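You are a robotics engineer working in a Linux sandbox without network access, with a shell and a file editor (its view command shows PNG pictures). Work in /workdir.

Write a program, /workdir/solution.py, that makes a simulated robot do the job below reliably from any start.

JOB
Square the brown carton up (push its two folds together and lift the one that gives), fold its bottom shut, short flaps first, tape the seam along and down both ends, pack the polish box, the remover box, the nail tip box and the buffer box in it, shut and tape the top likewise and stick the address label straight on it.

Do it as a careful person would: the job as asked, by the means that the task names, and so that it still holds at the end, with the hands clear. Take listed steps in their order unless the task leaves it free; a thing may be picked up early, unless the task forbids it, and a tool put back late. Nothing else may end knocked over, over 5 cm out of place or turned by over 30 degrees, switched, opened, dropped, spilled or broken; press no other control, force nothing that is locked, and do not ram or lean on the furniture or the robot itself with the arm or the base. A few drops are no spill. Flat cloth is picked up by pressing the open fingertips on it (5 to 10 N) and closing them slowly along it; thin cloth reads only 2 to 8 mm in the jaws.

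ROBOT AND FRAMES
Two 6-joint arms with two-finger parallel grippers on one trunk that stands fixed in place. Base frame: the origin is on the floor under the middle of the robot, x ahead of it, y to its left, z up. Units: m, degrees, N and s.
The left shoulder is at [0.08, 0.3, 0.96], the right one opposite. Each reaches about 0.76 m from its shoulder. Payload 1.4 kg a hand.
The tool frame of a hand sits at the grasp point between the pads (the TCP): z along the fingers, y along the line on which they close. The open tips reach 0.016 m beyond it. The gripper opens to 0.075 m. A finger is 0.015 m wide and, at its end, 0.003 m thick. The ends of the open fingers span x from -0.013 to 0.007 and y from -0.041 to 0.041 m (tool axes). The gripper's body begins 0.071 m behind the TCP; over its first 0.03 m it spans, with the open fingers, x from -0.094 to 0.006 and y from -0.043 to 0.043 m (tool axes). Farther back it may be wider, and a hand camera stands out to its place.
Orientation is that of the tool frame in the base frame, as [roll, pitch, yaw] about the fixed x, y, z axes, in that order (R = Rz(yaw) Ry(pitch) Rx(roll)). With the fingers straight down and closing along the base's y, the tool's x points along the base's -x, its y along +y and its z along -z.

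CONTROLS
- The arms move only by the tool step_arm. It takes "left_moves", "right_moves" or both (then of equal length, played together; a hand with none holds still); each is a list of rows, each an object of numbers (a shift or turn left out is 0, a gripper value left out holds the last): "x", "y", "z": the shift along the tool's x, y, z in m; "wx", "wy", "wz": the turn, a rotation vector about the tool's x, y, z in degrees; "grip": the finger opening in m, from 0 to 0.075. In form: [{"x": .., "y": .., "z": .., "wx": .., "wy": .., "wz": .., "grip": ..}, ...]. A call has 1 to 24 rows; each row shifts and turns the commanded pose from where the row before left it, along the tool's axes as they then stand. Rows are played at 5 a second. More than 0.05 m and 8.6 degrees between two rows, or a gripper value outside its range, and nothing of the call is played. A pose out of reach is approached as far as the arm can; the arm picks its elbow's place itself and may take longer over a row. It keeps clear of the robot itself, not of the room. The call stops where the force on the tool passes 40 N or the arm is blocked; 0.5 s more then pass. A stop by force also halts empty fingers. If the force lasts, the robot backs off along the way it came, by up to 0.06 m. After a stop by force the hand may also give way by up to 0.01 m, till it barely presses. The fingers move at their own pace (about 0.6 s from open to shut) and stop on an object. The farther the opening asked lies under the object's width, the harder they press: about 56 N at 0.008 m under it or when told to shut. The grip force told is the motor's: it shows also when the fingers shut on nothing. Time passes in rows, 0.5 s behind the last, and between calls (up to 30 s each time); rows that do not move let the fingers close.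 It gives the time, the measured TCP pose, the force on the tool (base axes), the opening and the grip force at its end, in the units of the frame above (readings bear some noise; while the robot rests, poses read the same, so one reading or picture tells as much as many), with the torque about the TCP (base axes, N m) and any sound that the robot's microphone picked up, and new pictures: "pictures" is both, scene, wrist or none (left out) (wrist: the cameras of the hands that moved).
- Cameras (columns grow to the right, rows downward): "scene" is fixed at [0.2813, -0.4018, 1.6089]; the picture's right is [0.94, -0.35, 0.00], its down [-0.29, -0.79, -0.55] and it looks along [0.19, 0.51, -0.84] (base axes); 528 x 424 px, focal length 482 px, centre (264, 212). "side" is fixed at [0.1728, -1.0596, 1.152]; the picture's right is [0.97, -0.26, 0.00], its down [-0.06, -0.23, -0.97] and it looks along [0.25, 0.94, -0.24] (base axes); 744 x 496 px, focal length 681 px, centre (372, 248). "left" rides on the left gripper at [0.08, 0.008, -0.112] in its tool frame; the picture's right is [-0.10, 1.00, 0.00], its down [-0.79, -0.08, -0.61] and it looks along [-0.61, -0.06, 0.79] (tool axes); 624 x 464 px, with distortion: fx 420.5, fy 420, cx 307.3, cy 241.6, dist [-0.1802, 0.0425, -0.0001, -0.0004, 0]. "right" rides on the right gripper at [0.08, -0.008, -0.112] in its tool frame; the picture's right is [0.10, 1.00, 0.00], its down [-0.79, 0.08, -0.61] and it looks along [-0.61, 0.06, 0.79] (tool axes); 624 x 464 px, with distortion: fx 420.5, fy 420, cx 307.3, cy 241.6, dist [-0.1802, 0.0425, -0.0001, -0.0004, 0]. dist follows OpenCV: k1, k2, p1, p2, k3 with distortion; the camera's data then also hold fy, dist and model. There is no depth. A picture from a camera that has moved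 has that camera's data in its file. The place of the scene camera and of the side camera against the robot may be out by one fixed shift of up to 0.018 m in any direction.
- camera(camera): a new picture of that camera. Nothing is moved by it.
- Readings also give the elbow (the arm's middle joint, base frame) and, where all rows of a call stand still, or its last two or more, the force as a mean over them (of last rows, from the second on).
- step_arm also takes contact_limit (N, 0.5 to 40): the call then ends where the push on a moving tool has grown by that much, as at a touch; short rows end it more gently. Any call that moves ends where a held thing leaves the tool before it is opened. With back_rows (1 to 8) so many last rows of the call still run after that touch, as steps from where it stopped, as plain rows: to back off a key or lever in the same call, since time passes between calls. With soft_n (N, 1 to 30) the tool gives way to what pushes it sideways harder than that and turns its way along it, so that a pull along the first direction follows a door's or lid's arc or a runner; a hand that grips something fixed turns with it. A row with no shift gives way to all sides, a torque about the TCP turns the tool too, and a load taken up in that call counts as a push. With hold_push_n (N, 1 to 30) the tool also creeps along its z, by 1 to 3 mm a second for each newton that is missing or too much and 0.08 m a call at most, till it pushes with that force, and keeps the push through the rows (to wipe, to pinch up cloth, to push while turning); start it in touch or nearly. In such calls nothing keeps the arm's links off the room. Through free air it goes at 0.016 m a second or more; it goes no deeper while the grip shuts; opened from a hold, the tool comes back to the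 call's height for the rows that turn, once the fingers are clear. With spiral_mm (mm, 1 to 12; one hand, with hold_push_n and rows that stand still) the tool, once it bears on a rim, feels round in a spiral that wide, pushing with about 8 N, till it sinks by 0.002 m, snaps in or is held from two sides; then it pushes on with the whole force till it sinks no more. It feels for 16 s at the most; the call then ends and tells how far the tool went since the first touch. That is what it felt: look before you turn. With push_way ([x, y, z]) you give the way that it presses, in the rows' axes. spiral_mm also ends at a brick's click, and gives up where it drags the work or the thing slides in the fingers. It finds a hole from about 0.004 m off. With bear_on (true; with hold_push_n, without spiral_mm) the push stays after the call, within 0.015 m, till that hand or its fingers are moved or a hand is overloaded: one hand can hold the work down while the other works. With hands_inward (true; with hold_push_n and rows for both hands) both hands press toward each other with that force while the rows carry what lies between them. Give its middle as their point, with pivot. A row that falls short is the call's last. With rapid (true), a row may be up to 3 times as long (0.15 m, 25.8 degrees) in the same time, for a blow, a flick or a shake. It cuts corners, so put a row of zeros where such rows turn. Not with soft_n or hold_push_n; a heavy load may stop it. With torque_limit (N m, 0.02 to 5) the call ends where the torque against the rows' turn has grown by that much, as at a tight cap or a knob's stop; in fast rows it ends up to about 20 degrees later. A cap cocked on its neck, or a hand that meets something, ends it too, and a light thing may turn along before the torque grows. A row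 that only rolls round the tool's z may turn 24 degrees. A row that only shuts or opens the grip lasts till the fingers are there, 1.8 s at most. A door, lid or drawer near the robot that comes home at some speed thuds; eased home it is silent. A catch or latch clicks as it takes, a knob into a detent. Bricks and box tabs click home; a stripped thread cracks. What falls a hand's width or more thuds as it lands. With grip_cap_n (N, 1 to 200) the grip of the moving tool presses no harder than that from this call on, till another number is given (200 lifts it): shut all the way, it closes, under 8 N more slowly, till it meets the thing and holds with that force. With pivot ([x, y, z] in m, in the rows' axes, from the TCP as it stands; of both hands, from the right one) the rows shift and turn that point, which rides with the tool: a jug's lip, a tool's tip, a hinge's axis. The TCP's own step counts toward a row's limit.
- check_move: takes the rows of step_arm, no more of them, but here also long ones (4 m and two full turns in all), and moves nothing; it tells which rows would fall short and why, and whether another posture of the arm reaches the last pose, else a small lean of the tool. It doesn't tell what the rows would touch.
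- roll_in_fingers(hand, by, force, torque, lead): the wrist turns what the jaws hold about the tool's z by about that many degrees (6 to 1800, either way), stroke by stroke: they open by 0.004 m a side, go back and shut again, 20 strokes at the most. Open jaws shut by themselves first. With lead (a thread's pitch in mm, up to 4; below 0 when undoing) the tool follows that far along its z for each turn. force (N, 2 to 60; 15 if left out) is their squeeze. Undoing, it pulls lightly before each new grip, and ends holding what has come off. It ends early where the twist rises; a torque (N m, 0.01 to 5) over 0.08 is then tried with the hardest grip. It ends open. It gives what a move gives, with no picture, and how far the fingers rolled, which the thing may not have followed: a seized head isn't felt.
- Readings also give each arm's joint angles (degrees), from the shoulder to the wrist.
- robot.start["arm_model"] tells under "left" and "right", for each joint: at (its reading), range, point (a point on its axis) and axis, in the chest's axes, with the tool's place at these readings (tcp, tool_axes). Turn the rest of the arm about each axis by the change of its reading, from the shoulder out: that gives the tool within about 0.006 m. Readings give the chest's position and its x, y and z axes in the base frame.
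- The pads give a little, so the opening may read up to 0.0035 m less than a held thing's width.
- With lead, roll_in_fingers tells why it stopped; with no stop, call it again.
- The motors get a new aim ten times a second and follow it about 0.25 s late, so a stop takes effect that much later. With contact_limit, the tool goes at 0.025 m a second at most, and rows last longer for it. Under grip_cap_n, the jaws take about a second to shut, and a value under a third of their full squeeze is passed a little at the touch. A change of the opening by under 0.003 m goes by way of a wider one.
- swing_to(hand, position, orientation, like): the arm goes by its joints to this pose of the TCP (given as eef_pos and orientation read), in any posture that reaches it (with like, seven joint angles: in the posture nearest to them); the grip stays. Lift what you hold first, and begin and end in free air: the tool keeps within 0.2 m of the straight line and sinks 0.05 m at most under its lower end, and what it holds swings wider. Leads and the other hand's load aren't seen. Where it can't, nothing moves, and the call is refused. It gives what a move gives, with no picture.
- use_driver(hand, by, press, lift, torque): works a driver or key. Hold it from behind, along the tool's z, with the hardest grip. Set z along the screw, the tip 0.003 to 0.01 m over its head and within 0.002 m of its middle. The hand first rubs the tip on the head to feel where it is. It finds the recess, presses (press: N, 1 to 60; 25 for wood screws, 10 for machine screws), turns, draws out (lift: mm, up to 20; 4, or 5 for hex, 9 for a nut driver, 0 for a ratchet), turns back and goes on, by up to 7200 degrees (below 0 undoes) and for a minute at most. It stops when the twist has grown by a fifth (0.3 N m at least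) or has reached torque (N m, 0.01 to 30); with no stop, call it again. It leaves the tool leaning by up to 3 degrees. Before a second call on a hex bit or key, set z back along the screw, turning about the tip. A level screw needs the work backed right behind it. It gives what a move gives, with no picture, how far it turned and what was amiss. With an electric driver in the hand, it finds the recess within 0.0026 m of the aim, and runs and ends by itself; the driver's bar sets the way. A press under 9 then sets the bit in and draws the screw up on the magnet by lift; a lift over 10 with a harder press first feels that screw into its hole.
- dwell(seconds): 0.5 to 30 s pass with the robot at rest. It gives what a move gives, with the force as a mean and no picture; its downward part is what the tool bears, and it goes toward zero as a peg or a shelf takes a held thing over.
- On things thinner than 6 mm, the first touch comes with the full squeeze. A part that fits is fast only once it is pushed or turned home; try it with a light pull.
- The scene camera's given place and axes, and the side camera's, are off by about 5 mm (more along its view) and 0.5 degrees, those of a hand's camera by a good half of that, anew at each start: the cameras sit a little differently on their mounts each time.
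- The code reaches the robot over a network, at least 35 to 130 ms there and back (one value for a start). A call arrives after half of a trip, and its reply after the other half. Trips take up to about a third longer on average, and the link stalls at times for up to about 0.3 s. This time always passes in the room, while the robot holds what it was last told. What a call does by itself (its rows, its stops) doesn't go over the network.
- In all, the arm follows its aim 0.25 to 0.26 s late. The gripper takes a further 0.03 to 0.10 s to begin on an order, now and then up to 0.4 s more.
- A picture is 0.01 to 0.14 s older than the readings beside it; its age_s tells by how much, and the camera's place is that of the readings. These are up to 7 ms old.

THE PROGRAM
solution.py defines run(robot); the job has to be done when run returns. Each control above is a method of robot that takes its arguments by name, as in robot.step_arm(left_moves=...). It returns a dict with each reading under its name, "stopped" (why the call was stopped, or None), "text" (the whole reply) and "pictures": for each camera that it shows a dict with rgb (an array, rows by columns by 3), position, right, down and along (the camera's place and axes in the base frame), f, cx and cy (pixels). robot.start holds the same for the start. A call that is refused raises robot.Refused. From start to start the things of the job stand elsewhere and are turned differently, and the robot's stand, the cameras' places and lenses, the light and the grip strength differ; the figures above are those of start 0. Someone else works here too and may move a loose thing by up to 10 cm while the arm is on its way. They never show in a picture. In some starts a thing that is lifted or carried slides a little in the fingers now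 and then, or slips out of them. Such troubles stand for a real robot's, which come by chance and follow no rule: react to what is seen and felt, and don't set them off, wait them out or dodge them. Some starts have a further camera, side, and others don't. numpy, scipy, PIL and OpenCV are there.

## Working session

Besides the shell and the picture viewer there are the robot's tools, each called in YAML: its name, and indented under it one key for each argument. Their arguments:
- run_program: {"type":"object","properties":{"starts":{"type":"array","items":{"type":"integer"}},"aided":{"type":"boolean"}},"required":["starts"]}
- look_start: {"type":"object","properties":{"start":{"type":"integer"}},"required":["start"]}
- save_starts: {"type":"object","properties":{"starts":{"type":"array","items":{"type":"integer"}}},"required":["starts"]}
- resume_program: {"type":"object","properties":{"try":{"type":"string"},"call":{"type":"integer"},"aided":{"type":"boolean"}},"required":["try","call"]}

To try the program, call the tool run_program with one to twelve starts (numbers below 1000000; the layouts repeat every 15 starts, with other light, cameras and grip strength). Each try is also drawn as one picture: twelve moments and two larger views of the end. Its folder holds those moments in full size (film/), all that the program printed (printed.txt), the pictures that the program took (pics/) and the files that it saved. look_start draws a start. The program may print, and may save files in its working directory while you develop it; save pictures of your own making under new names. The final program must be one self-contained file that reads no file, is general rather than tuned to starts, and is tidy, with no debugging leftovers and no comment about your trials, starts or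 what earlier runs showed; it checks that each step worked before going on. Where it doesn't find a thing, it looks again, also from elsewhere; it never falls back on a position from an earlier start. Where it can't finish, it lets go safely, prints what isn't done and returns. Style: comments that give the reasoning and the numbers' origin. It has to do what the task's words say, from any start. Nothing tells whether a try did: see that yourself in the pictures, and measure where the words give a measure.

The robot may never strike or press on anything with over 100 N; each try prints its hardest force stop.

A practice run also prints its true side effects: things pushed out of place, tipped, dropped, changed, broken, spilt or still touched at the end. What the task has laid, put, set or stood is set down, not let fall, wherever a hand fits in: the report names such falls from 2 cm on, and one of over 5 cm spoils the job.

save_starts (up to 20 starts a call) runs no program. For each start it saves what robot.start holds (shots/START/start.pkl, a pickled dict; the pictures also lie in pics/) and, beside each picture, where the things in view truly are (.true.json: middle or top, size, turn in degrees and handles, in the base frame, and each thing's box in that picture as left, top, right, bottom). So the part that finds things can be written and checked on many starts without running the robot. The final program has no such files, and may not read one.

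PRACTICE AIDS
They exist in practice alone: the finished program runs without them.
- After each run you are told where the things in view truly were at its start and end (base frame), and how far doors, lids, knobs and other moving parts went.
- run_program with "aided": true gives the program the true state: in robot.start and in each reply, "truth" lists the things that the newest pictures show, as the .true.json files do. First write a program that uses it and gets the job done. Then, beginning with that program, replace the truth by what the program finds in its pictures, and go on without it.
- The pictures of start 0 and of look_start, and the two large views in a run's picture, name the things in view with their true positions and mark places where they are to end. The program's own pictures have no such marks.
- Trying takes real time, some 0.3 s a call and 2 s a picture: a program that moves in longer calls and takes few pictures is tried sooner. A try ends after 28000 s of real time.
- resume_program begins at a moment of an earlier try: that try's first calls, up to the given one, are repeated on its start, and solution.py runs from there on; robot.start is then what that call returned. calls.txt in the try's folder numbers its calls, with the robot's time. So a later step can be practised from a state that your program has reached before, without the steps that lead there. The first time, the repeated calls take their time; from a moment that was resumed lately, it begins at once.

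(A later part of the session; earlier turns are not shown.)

```bash
cd /workdir && wc -l src/*.py dev/*.py
```

```text
   240 src/a_geometry.py
    99 src/b_arms.py
   275 src/c_vision.py
   295 src/d_bench.py
   171 src/e_square.py
     4 src/z_run.py
     1 dev/all.py
    78 dev/base.py
    48 dev/bot0.py
   113 dev/bot1.py
    12 dev/build.py
    31 dev/cam.py
    26 dev/col.py
    17 dev/colours.py
     4 dev/crop.py
    28 dev/e1.py
    22 dev/e10.py
    22 dev/e11.py
    19 dev/e12.py
    23 dev/e13.py
    17 dev/e14.py
    24 dev/e15.py
    24 dev/e16.py
    23 dev/e2.py
    29 dev/e3.py
    28 dev/e4.py
    30 dev/e5.py
    44 dev/e6.py
    35 dev/e7.py
    16 dev/e8.py
    13 dev/e9.py
    53 dev/fit0.py
    37 dev/gun.py
    92 dev/hook.py
    30 dev/lay.py
    15 dev/mont.py
    16 dev/off.py
    27 dev/tr.py
  2081 total
```

```bash
cd /workdir && cat src/a_geometry.py src/b_arms.py
```

```text
import math
import re

import cv2
import numpy as np
from scipy.optimize import least_squares
from scipy.spatial.transform import Rotation

# ---------------------------------------------------------------------------------------------
# Geometry. Lengths are in m, angles in degrees, forces in N; a pose is a 4 x 4 matrix.
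# ---------------------------------------------------------------------------------------------

X, Y, UP = np.eye(3)
TABLE = 0.74  # height of the table top


def vec(*values):
    return np.array(values, float)


def unit(v):
    return np.asarray(v, float) / np.linalg.norm(v)


def sin(angle):
    return math.sin(math.radians(angle))


def cos(angle):
    return math.cos(math.radians(angle))


def atan(y, x):
    return math.degrees(math.atan2(y, x))


def wrap(angle, period=360.0):
    return (angle + period / 2) % period - period / 2


def turn(axis, angle):
    """Rotation matrix about a unit axis."""
    x, y, z = axis
    cross = np.array([[0, -z, y], [z, 0, -x], [-y, x, 0]])
    return np.eye(3) + sin(angle) * cross + (1 - cos(angle)) * cross @ cross


def pose(place=(0, 0, 0), axes=None):
    T = np.eye(4)
    T[:3, 3] = place
    if axes is not None:
        T[:3, :3] = axes
    return T


def level(x, y, yaw, z=TABLE):
    """Pose of something that stands level at height z."""
    return pose((x, y, z), turn(UP, yaw))


def yaw_of(T):
    return atan(T[1, 0], T[0, 0])


def inv(T):
    return pose(-T[:3, :3].T @ T[:3, 3], T[:3, :3].T)


def apply(T, points):
    return np.asarray(points, float) @ T[:3, :3].T + T[:3, 3]


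def shifted(T, shift):
    return pose(T[:3, 3] + shift, T[:3, :3])


def twist(A, B):
    """Rotation vector that takes pose A to pose B, in A's axes."""
    return Rotation.from_matrix(A[:3, :3].T @ B[:3, :3]).as_rotvec(degrees=True)


def spin(rotation_vector):
    return Rotation.from_rotvec(rotation_vector, degrees=True).as_matrix()


def distance(A, B):
    return float(np.linalg.norm(A[:3, 3] - B[:3, 3]))


def blend(A, B, share):
    return pose(A[:3, 3] + share * (B[:3, 3] - A[:3, 3]), A[:3, :3] @ spin(share * twist(A, B)))


def cuboid(x0, x1, y0, y1, z0, z1):
    """The eight corners of a block; corners 4, 2 and 1 lie along its edges from corner 0."""
    return np.array([(x, y, z) for x in (x0, x1) for y in (y0, y1) for z in (z0, z1)], float)


def drum(x, y, radius, z0, z1):
    """Points round both rims of an upright cylinder."""
    return np.array([(x + radius * cos(a), y + radius * sin(a), z)
                     for a in range(0, 360, 20) for z in (z0, z1)])


def balls_of(points, radius=0.0):
    return np.column_stack([points, np.full(len(points), radius)])


class Blocks:
    """A set of cuboids that balls (x, y, z, radius) can be measured against all at once."""

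    def __init__(self, cuboids):
        corners = np.array(cuboids)
        edges = corners[:, (4, 2, 1)] - corners[:, :1]
        self.middle = corners.mean(axis=1, keepdims=True)
        self.half = np.linalg.norm(edges, axis=2)[:, None] / 2
        self.axes = edges.transpose(0, 2, 1) / (2 * self.half)

    def gap(self, balls):
        out = np.abs((balls[:, :3] - self.middle) @ self.axes) - self.half
        return float((np.linalg.norm(np.maximum(out, 0), axis=2)
                      + np.minimum(out.max(axis=2), 0) - balls[:, 3]).min())


def apart(A, B):
    """Least gap between two sets of balls."""
    a, b = A[:, :3], B[:, :3]
    squared = (a * a).sum(axis=1)[:, None] + (b * b).sum(axis=1) - 2 * a @ b.T
    return float((np.sqrt(np.abs(squared)) - A[:, 3:] - B[:, 3]).min())


def search(cost, *ranges):
    """The cheapest parameters within ranges of (preferred, low, high).

    Random trials close in on the best so far; straying from the preferred values costs a little.
    """
    wish, low, high = np.array(ranges, float).T
    span = np.maximum(high - low, 1e-9)
    chance = np.random.default_rng(0)
    best, least = wish, cost(*wish)
    for width in np.geomspace(0.6, 0.02, 90 * len(wish) if least > 1e-6 else 0):
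        step = chance.normal(size=len(wish)) * (chance.random(len(wish)) < 0.7)
        trial = np.clip(best + width * span * step, low, high)
        price = cost(*trial) + 0.5 * (((trial - wish) / span) ** 2).sum()
        if price < least:
            best, least = trial, price
    return best


# ---------------------------------------------------------------------------------------------
# The arms. Link lengths and joint ranges are those of robot.start["arm_model"].
# ---------------------------------------------------------------------------------------------

SIDE = {"left": 1.0, "right": -1.0}
SHOULDER = {hand: vec(0.06, 0.3 * s, 0.96) for hand, s in SIDE.items()}  # on the first joint's axis
UPPER_ARM, FOREARM, WRIST_LINK, FOREARM_KINK = 0.264, 0.2523, 0.074, 13.75
WRIST = vec(-0.044, 0.0, -0.1662)  # where the last two axes meet, in the tool frame
TIP = vec(0.0, 0.0, 0.016)
LOWEST = vec(-148, -88, 20, -88, 2, -118)  # the elbow is kept short of straight
HIGHEST = vec(173, 118, 175, 88, 178, 118)
STIFFNESS = vec(330, 330, 330, 14.3, 14.3, 11.5)  # N m per radian that a joint lags its aim
PARKED = vec(-10, -10, 85, 70, 90, 0)  # joints that put the hand high up beside the work

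# Cross-sections of a finger from tip to carriage: tool z, tool x of its sloping edge, thickness.
# Its other edge is straight, at tool x = 0.007.
FINGER = ((0.016, -0.008, 0.003), (-0.018, -0.036, 0.007), (-0.04, -0.057, 0.015),
          (-0.065, -0.094, 0.021), (-0.082, -0.094, 0.021))
FINGER_POINTS = np.array([(x, y, z) for z, edge, thick in FINGER
                          for x in (0.007, edge / 2, edge) for y in (0, thick)])
GRIPPER_BODY = cuboid(-0.094, 0.006, -0.043, 0.043, -0.101, -0.068)
# Balls round the gripper's motor, the camera's stalk and the camera.
HAND_BALLS = np.array([(-0.044, 0, -0.115, 0.034), (-0.044, 0, -0.14, 0.033), (-0.044, 0, -0.166, 0.035),
                       (0.01, 0, -0.13, 0.007), (0.035, 0, -0.129, 0.007), (0.06, 0, -0.127, 0.007),
                       (0.093, 0, -0.125, 0.018)])
# The robot's own platform and the pole behind it.
STAND = [cuboid(-0.2, 0.167, -0.48, 0.48, 0.81, 0.872), cuboid(-0.1, 0.0, -0.05, 0.05, 0.8, 2.0)]


def hand_axes(heading, dip, roll=0.0):
    """Tool axes with the fingers along a heading, dip below level; unrolled, the camera is below."""
    return turn(UP, heading) @ turn(Y, 90 + dip) @ turn(UP, roll)


def tip_pose(place, axes, point=TIP):
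    """Tool pose that puts a point of the tool, by default the fingertips, at a place."""
    return pose(np.asarray(place, float) - axes @ point, axes)


def joints_for(hand, T):
    """Joint angles for a tool pose. Beyond reach the elbow angle goes on falling, 1 degree a mm."""
    s = SIDE[hand]
    wrist = apply(T, WRIST) - SHOULDER[hand]
    azimuth = atan(wrist[1], wrist[0])
    x, _, z = T[:3, :3].T @ turn(UP, azimuth)  # the tool's axes in the arm's upright plane
    dip, side = atan(-z[2], z[0]), atan(z[1], math.hypot(z[0], z[2]))
    out = math.hypot(wrist[0], wrist[1]) - 0.02 - WRIST_LINK * cos(dip)
    up = wrist[2] + WRIST_LINK * sin(dip)
    stretch = math.hypot(out, up)
    c = max(-1.0, min(1.0, (stretch ** 2 - UPPER_ARM ** 2 - FOREARM ** 2) / (2 * UPPER_ARM * FOREARM)))
    bend = math.degrees(math.acos(c))
    shoulder = atan(out, up) - atan(FOREARM * sin(bend), UPPER_ARM + FOREARM * c)
    elbow = bend + FOREARM_KINK
    roll = atan(x[1] / max(cos(side), 1e-6), -sin(dip) * x[0] - cos(dip) * x[2])
    return vec(-s * azimuth, shoulder, elbow - 1000 * max(0.0, stretch - UPPER_ARM - FOREARM),
               wrap(dip + 90 - shoulder - elbow), 90 + s * side, -s * roll)


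def chain(hand, q):
    """The tool pose for joint angles, with a point on each joint's axis and its direction."""
    s = SIDE[hand]
    T, points, axes = pose(SHOULDER[hand]), [], []
    for shift, axis, angle in (((0, 0, 0), -s * UP, q[0]), ((0.02, 0, 0), Y, q[1]),
                               ((0, 0, UPPER_ARM), Y, q[2] - FOREARM_KINK),
                               ((0, 0, FOREARM), Y, q[3] + FOREARM_KINK),
                               ((0, 0, WRIST_LINK), -s * X, q[4] - 90), ((0, 0, 0), -s * UP, q[5])):
        T = T @ pose(shift, turn(axis, angle))
        points.append(T[:3, 3])
        axes.append(T[:3, :3] @ axis)
    return T @ pose(-WRIST), np.array(points), np.array(axes)


def give(hand, q, force, point):
    """Degrees by which each soft joint lags its aim while a point of the tool exerts a force."""
    T, points, axes = chain(hand, q)
    return np.degrees((axes * np.cross(apply(T, point) - points, force)).sum(axis=1) / STIFFNESS)


def hand_parts(T, opening):
    """The two fingers and the gripper's body, each as points whose hull it is."""
    fingers = [(FINGER_POINTS + Y * opening / 2) * (1, s, 1) for s in (1, -1)]
    return [apply(T, part) for part in fingers + [GRIPPER_BODY]]


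def arm_balls(hand, q):
    """Balls round all that lies behind the gripper's body, up to the shoulder."""
    T, p, axes = chain(hand, q)
    wrist_motor = p[4] - 0.06 * np.cross(axes[3], (p[4] - p[3]) / WRIST_LINK)
    links = [a + share * (b - a) for a, b in ((p[1], p[2]), (p[2], p[3])) for share in (0.2, 0.4, 0.6, 0.8)]
    return np.vstack([np.column_stack([apply(T, HAND_BALLS[:, :3]), HAND_BALLS[:, 3]]),
                      balls_of([wrist_motor, p[3]], 0.041), balls_of(links, 0.036), balls_of([p[2]], 0.05)])


def pushing(hand, T, force, point=TIP):
    """The aim beyond T with which the soft arm, held up at T, exerts a force there."""
    q = np.clip(joints_for(hand, T), LOWEST, HIGHEST)
    return chain(hand, q + give(hand, q, force, point))[0]


class Trouble(Exception):
    """A step did not work."""


class Arms:
    """Moves the hands. A stance is a dict of true tool poses by hand; a hand left out holds still."""

    def __init__(self, robot):
        self.robot, self.reply = robot, robot.start
        self.offset = {hand: np.zeros(6) for hand in SIDE}  # true less read joint angles
        self.aim = {hand: self.read(hand) for hand in SIDE}  # rows count from the last aim
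        self.load = {}  # by hand: points round what it holds, their weight and where that acts

    def read(self, hand):
        axes = Rotation.from_euler("xyz", self.reply[hand + "_orientation"], degrees=True)
        return pose(self.reply[hand + "_eef_pos"], axes.as_matrix())

    def joints(self, hand):
        return joints_for(hand, self.read(hand)) + self.offset[hand]

    def at(self, hand):
        return chain(hand, self.joints(hand))[0]

    def tip(self, hand, frame):
        return apply(inv(frame) @ self.at(hand), TIP)

    def opening(self, hand):
        return self.reply[hand + "_gripper_width"]

    def order(self, hand, T):
        """The aim, as the robot reads poses, that brings the tool truly to T or as near as it can.

        An aim beyond reach would be cut short unseen, and later rows would count from elsewhere.
        """
        q = np.clip(joints_for(hand, T), LOWEST, HIGHEST)
        if hand in self.load:
            _, weight, middle = self.load[hand]
            q = q + give(hand, q, weight * UP, middle)
        return chain(hand, np.clip(q - self.offset[hand], LOWEST + 2, HIGHEST - 2))[0]

    def move(self, *stances, speed=0.06, rest=0, grip=None):
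        """Go straight from stance to stance, set the openings in grip and rest for some rows."""
        last = {hand: self.aim[hand] for stance in (*stances, grip or {}) for hand in stance}
        aims = []
        for stance in stances:
            goal = {**last, **{hand: self.order(hand, T) for hand, T in stance.items()}}
            aims += self.between(last, goal, speed)
            last = goal
        aims += [last] * rest
        while aims:
            aims = self.between({hand: self.aim[hand] for hand in last}, aims[0], 0.25) + aims[1:]
            aims = aims[self.play(aims[:24], grip or {}):]

    @staticmethod
    def between(start, goal, speed):
        """One aim a row, at five rows a second and within a row's limits."""
        shift, angle = min(speed / 5, 0.049), min(2 + 30 * speed, 8.5)
        count = max(math.ceil(max(distance(start[hand], T) / shift,
                                  np.linalg.norm(twist(start[hand], T)) / angle, 1) - 1e-6)
                    for hand, T in goal.items())
        return [{hand: blend(start[hand], T, i / count) for hand, T in goal.items()}
                for i in range(1, count + 1)]

    def play(self, aims, grip):
        """Play one call's worth of aims; gives how many of them are done with."""
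        moves = {}
        for hand in aims[0]:
            rows = []
            for aim in aims:
                step = [*(inv(self.aim[hand]) @ aim[hand])[:3, 3], *twist(self.aim[hand], aim[hand])]
                rows.append({key: round(float(value), 6)
                             for key, value in zip(("x", "y", "z", "wx", "wy", "wz"), step)})
                self.aim[hand] = aim[hand]
            if hand in grip:
                rows[0]["grip"] = float(grip[hand])
            moves[hand + "_moves"] = rows
        self.reply = self.robot.step_arm(**moves)
        why = self.reply["stopped"]
        if not why:
            return len(aims)
        for hand in aims[0]:
            self.aim[hand] = self.read(hand)  # a stop resets the aim
        row = re.search(r"row (\d+)", why)
        if "held thing left" in why and row:
            return int(row.group(1))  # a flap that slides off a finger; real loads are checked later
        raise Trouble(why)

    def shut(self, hand, force=200):
        """Shut the fingers with at most that force; gives the opening they come to."""
        self.reply = self.robot.step_arm(grip_cap_n=force, **{hand + "_moves": [{"grip": 0.0}] * 4})
        return self.opening(hand)
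```

```bash
cd /workdir && cat src/c_vision.py
```

```text
# ---------------------------------------------------------------------------------------------
# Seeing. Things are told by colour and placed by fitting a model's outline to that colour.
# ---------------------------------------------------------------------------------------------

# Hue, its half range, and the saturations between which a pixel comes to count, once white is white.
COLOURS = {"pink": (-12, 21, 0.1, 0.22), "red": (4, 13, 0.25, 0.55), "yellow": (54, 9, 0.35, 0.55),
           "green": (134, 28, 0.08, 0.2), "teal": (181, 15, 0.3, 0.55), "purple": (270, 26, 0.12, 0.34),
           "card": (36, 10, 0.14, 0.34), "tape": (33, 7, 0.45, 0.6)}
GAZE = unit((-0.5, 0.0, 0.87))  # a hand camera's clearest line of sight, just past the fingertips
EYE = vec(0.08, 0.0, -0.112)


def ramp(value, start, end):
    return np.clip((value - start) / (end - start), 0, 1)


def white_in(rgb):
    """The colour of the bright, nearly grey pixels: table and walls."""
    pixels = cv2.blur(rgb, (5, 5)).reshape(-1, 3)[::5].astype(float)
    pale = pixels[(pixels.max(axis=1) < 250) & (pixels.min(axis=1) > 0.6 * pixels.max(axis=1))]
    return np.median(pale[pale.sum(axis=1) >= np.percentile(pale.sum(axis=1), 70)], axis=0)


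class View:
    """An undistorted picture, its camera's pose T, and which of its pixels the robot leaves clear."""

    def __init__(self, picture, T, white):
        self.T = T
        self.focal = vec(picture["f"], picture.get("fy", picture["f"]))
        self.centre = vec(picture["cx"], picture["cy"])
        lens = np.vstack([np.column_stack([np.diag(self.focal), self.centre]), UP])
        self.rgb = cv2.undistort(np.asarray(picture["rgb"]), lens, vec(*picture.get("dist", [0] * 5)))
        even = cv2.GaussianBlur(np.float32(self.rgb / white), (0, 0), 0.8)
        self.hue, self.saturation, self.value = cv2.split(cv2.cvtColor(even, cv2.COLOR_RGB2HSV))
        self.clear = np.ones_like(self.value)

    def pixels(self, points):
        local = apply(inv(self.T), points)
        return local[..., :2] / np.maximum(local[..., 2:], 0.005) * self.focal + self.centre

    def sample(self, image, points):
        """The image's values at a grid of points; 0 outside the picture."""
        return cv2.remap(image, np.float32(self.pixels(points)), None, cv2.INTER_LINEAR)

    def draw(self, parts, corner=(0, 0), zoom=1.0, size=None):
        """The silhouette of convex parts, in the whole picture or in a zoomed window on it."""
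        canvas = np.zeros(size[::-1] if size else self.value.shape, np.uint8)
        for part in parts:
            outline = np.int32(np.round((self.pixels(part) - corner) * zoom * 16))
            cv2.fillConvexPoly(canvas, cv2.convexHull(outline), 1, cv2.LINE_8, 4)
        return np.float32(canvas)

    def hide(self, parts, margin):
        """Leave out the pixels that show these parts, or anything within a margin of them."""
        rim = drum(0, 0, 1, 0, 0)[::4] @ self.T[:3, :3].T
        self.clear *= 1 - self.draw([(part[:, None] + room * rim).reshape(-1, 3)
                                     for part, room in zip(parts, np.broadcast_to(margin, len(parts)))
                                     if apply(inv(self.T), part)[:, 2].max() > 0.02])

    def colour(self, name):
        """For each pixel, how much it has a colour, and how much it counts."""
        if name == "white":  # the label, whose print is closed over
            paper = ramp(self.value, 0.45, 0.7) * ramp(self.saturation, 0.24, 0.16)
            return self.filled(paper), self.clear
        hue, spread, faint, full = COLOURS[name]
        has = (ramp(np.abs(wrap(self.hue - hue)), spread + 2, spread - 2)
               * ramp(self.saturation, faint, full) * (self.value > 0.1))
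        if name not in ("card", "tape"):
            return (has if name == "red" else self.filled(has)), self.clear
        # Shaded card grows yellower as it grows richer; tape and the gun's board stay redder.
        cardlike = ramp(self.hue - 16 * self.saturation, 22.5, 25)
        if name == "tape":
            return has * (1 - cardlike), self.clear
        taped = has * (1 - cardlike) * (self.saturation > 0.55)
        return has * cardlike, self.clear * (self.value > 0.1) * (1 - taped)

    @staticmethod
    def filled(has):
        """The same patches without the holes that print leaves in them."""
        solid = cv2.morphologyEx(np.uint8(has > 0.5), cv2.MORPH_CLOSE, np.ones((5, 5)))
        outlines = cv2.findContours(solid, cv2.RETR_EXTERNAL, cv2.CHAIN_APPROX_SIMPLE)[0]
        return np.maximum(has, cv2.erode(cv2.drawContours(solid, outlines, -1, 1, -1), np.ones((3, 3))))


def locate(views, colour, size, near, reach, yaws):
    """The level rectangle of a size that best shows a colour within reach of a point, or None."""
    colours = [view.colour(colour) for view in views]
    cell = max(min(size) / 12, reach / 70)
    steps = np.arange(-reach - max(size), reach + max(size), cell)
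    grid = np.stack([*np.meshgrid(steps, steps), np.zeros((len(steps),) * 2)], axis=2)
    best, most = None, 0.25  # what is seen to match must outweigh what doesn't by this share
    for yaw in yaws:
        points = apply(level(near[0], near[1], yaw, near[2]), grid)
        votes = sum(view.sample((2 * has - 1) * counts, points) for view, (has, counts) in zip(views, colours))
        voters = sum(view.sample(counts, points) for view, (_, counts) in zip(views, colours))
        score = cv2.blur(votes / np.maximum(voters, 1), (round(size[0] / cell), round(size[1] / cell)))
        score = cv2.GaussianBlur(score, (0, 0), 1) * (np.linalg.norm(grid, axis=2) < reach)
        if score.max() > most:
            x, y, z = points.reshape(-1, 3)[score.argmax()]
            best, most = level(x, y, yaw, z), score.max()
    return best


class Window:
    """The part of a view round a model, scaled so that the model is about 220 pixels across."""

    def __init__(self, view, colour, parts):
        pixels = np.clip(view.pixels(np.vstack(parts)), 0, view.value.shape[::-1])
        extent = np.ptp(pixels, axis=0)
        self.view, self.zoom = view, min(220 / max(extent.max(), 1), 3.0)
        self.corner = pixels.min(axis=0) - 50 / self.zoom
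        self.size = tuple(int(n) // 12 * 12 for n in extent * self.zoom + 110)
        cut = self.zoom * np.column_stack([np.eye(2), -self.corner])
        self.has, self.counts = (cv2.warpAffine(image, cut, self.size) for image in view.colour(colour))

    def draw(self, parts):
        return self.view.draw(parts, self.corner, self.zoom, self.size)

    def misfit(self, parts, blur):
        """The blurred difference, weighted so that 30 pixels of outline are one measurement."""
        shrink = blur // 2
        small = cv2.resize(self.counts * (self.draw(parts) - self.has), None,
                           fx=1 / shrink, fy=1 / shrink, interpolation=cv2.INTER_AREA)
        return cv2.GaussianBlur(small, (0, 0), blur / shrink).ravel() * shrink / math.sqrt(4 * blur)


class Fit:
    """The values for which model(values), a list of convex parts, best covers a colour.

    Gauss-Newton on silhouettes from blurred to sharp; spread is how far each value may be from its
    guess. match is 1 where the colour ends just at the outline and 0 where it has nothing to do with it.
    """

    def __init__(self, views, colour, model, guess, spread):
        guess = np.asarray(guess, float)
        free = np.diag(np.asarray(spread, float))[np.asarray(spread) > 0]
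        x = np.zeros(len(free))
        for blur in (24, 12, 6, 4, 2):
            if blur > 6:
                windows = [Window(view, colour, model(guess + x @ free)) for view in views]
            for _ in range(3):
                values = guess + x @ free
                parts = model(values)
                size = np.ptp(np.vstack(parts), axis=0).max()
                slopes = []
                for way in free:  # differences over a step that moves the model by about half the blur
                    moved = 100 * np.abs(np.vstack(model(values + way / 100)) - np.vstack(parts)).max()
                    step = (blur + 2) * size / 500 / moved
                    ahead, behind = model(values + step * way), model(values - step * way)
                    slopes.append(np.concatenate([window.misfit(ahead, blur) - window.misfit(behind, blur)
                                                  for window in windows]) / (2 * step))
                slopes = np.array(slopes)
                information = slopes @ slopes.T + np.eye(len(x))
                misfit = np.concatenate([window.misfit(parts, blur) for window in windows])
                x -= np.linalg.solve(information, slopes @ misfit + x)
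        self.values = guess + x @ free
        self.covariance = free.T @ np.linalg.inv(information) @ free
        bands = np.zeros((2, 2))  # coloured and counted pixels just inside and just outside the outline
        for window in windows:
            shape = window.draw(model(self.values))
            for sums, change in zip(bands, (cv2.erode, cv2.dilate)):
                band = np.abs(change(shape, np.ones((5, 5))) - change(shape, np.ones((15, 15)))) * window.counts
                sums += (band * window.has).sum(), band.sum()
        inside, outside = bands[:, 0] / np.maximum(bands[:, 1], 300)
        self.match = inside - outside


class Eyes:
    """Takes views with the cameras' poses corrected and the arms masked out."""

    def __init__(self, robot, arms):
        self.robot, self.arms = robot, arms
        pictures = robot.start["pictures"]
        self.white = {camera: white_in(np.asarray(picture["rgb"])) for camera, picture in pictures.items()}
        self.fixed = [camera for camera in pictures if camera not in SIDE]
        self.mount = {}  # a hand camera's pose in its tool frame, a fixed one's in the base frame
        for camera, picture in pictures.items():
            axes = np.column_stack([picture["right"], picture["down"], picture["along"]])
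            T = pose(picture["position"], Rotation.from_matrix(axes).as_matrix())
            self.mount[camera] = inv(arms.read(camera)) @ T if camera in SIDE else T

    def view(self, camera):
        arms = self.arms
        T = arms.at(camera) @ self.mount[camera] if camera in SIDE else self.mount[camera]
        view = View(self.robot.camera(camera=camera)["pictures"][camera], T, self.white[camera])
        for hand in SIDE:
            view.hide(hand_parts(arms.at(hand), arms.opening(hand)), 0.003 if hand == camera else 0.01)
            if hand != camera:
                balls = arm_balls(hand, arms.joints(hand))
                view.hide(balls[:, None, :3], balls[:, 3] + 0.015)
        return view

    def views(self, *cameras):
        return [self.view(camera) for camera in cameras]


# ---------------------------------------------------------------------------------------------
# The things of the job, with their measured sizes.
# ---------------------------------------------------------------------------------------------

LENGTH, WIDTH, HEIGHT = 0.21, 0.15, 0.096  # the carton, between its creases
FLAP, CARD = 0.075, 0.0035
END, BROAD = LENGTH / 2 + CARD, WIDTH / 2 + CARD  # from its middle to the outside of its walls
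NEAR, LEFT, FAR, RIGHT = range(4)
BOARD = TABLE + 0.006  # top of the two work boards
GREEN_BOARD = (0.34, 0.23)
BOXES = {"polish box": ("pink", (0.098, 0.05, 0.034)), "remover box": ("teal", (0.096, 0.038, 0.038)),
         "nail tip box": ("purple", (0.078, 0.048, 0.022)), "buffer box": ("yellow", (0.076, 0.05, 0.027))}

# The label's frame is at its middle, with x from its free end into the feeder that it lies on.
LABEL = cuboid(-0.045, 0.045, -0.03, 0.03, 0.0, 0.0005)
FEEDER = cuboid(-0.021, 0.097, -0.06, 0.06, -0.075, 0.0)
LABEL_ON_BOARD = vec(0.068, -0.019, 0.075)

# The gun lies on its side. Its frame is in the middle of its handle, x toward the roller, z up.
HANDLE = cuboid(-0.06, 0.06, -0.011, 0.011, -0.017, 0.017)
HUB = drum(0.142, 0.029, 0.036, 0.024, 0.027)
ROLL = drum(0.142, 0.029, 0.052, -0.024, 0.024)
ROLLER, ROLLER_RADIUS = vec(0.235, -0.032, 0.0), 0.012
GUN_HALF = 0.029  # half its thickness
GUN_POINTS = np.vstack([HANDLE, ROLL, drum(*ROLLER[:2], ROLLER_RADIUS, -GUN_HALF, GUN_HALF)[::3],
                        [(x, -0.2 * x, -GUN_HALF) for x in (0.07, 0.11, 0.15, 0.19)]])
GUN_WEIGHT, GUN_MIDDLE = 4.7, vec(0.11, 0.015, 0.0)
GUN_BOARD = cuboid(-0.06, 0.28, -0.068, 0.092, -GUN_HALF - 0.05, -GUN_HALF)


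def box_shape(name):
    """A box's corners, from the middle of its underside."""
    length, width, height = BOXES[name][1]
    return cuboid(-length / 2, length / 2, -width / 2, width / 2, 0, height)


class Carton:
    """The carton's place and shape.

    Its frame is at its middle, with y along its length and z toward its upper flaps. When it lies,
    those point toward the robot. corner is the angle between its walls: 90 when it is square.
    Flaps are listed near, left, far, right; at 0 they are open in line with their walls, at 90 shut.
    """

    def __init__(self, x, y, yaw, corner, *flaps, lying=False):
        self.values = vec(x, y, yaw, corner, *(flaps or [0] * 8))
        self.lying, self.corner = lying, corner
        self.upper, self.lower = self.values[4:8], self.values[8:]
        self.spot = level(x, y, yaw)
        if lying:
            self.frame = self.spot @ pose((0, 0, CARD + WIDTH / 2 * sin(corner)), turn(Y, -90))
        else:  # on its lower flaps if they are open
            self.frame = self.spot @ pose((0, 0, HEIGHT / 2 + (CARD if min(self.lower) > 60 else FLAP)))
        self.rim = self.frame @ pose((0, 0, HEIGHT / 2))

    def at(self, spot):
        return Carton(*spot[:2, 3], yaw_of(spot), *self.values[3:], lying=self.lying)

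    def tipped(self):
        """The carton after a quarter turn away from the robot."""
        flaps = [*self.upper, *self.lower] if self.lying else [*self.lower, *self.upper]
        return Carton(*self.values[:3], 90, *flaps, lying=not self.lying)

    def parts(self):
        """Its four walls and eight flaps as cuboids."""
        across = WIDTH / 2 * vec(sin(self.corner), -cos(self.corner), 0)
        walls = ((-across, 180), (Y * LENGTH / 2, self.corner), (across, 0), (-Y * LENGTH / 2, self.corner + 180))
        parts = []
        for side, (middle, outward) in enumerate(walls):
            wall = self.frame @ pose(middle, turn(UP, outward))
            # The short flaps hinge one thickness lower, to lie under the long ones.
            half, high = (WIDTH / 2, HEIGHT / 2 - CARD) if side % 2 else (LENGTH / 2, HEIGHT / 2)
            parts.append(apply(wall, cuboid(0, CARD, -half, half, -high, high)))
            for s, angle in ((1, self.upper[side]), (-1, self.lower[side])):
                hinge = wall @ pose((0, 0, s * high), turn(Y, -s * angle))
                parts.append(apply(hinge, cuboid(0, CARD, 0.002 - half, half - 0.002, 0, s * FLAP)))
        return parts
```

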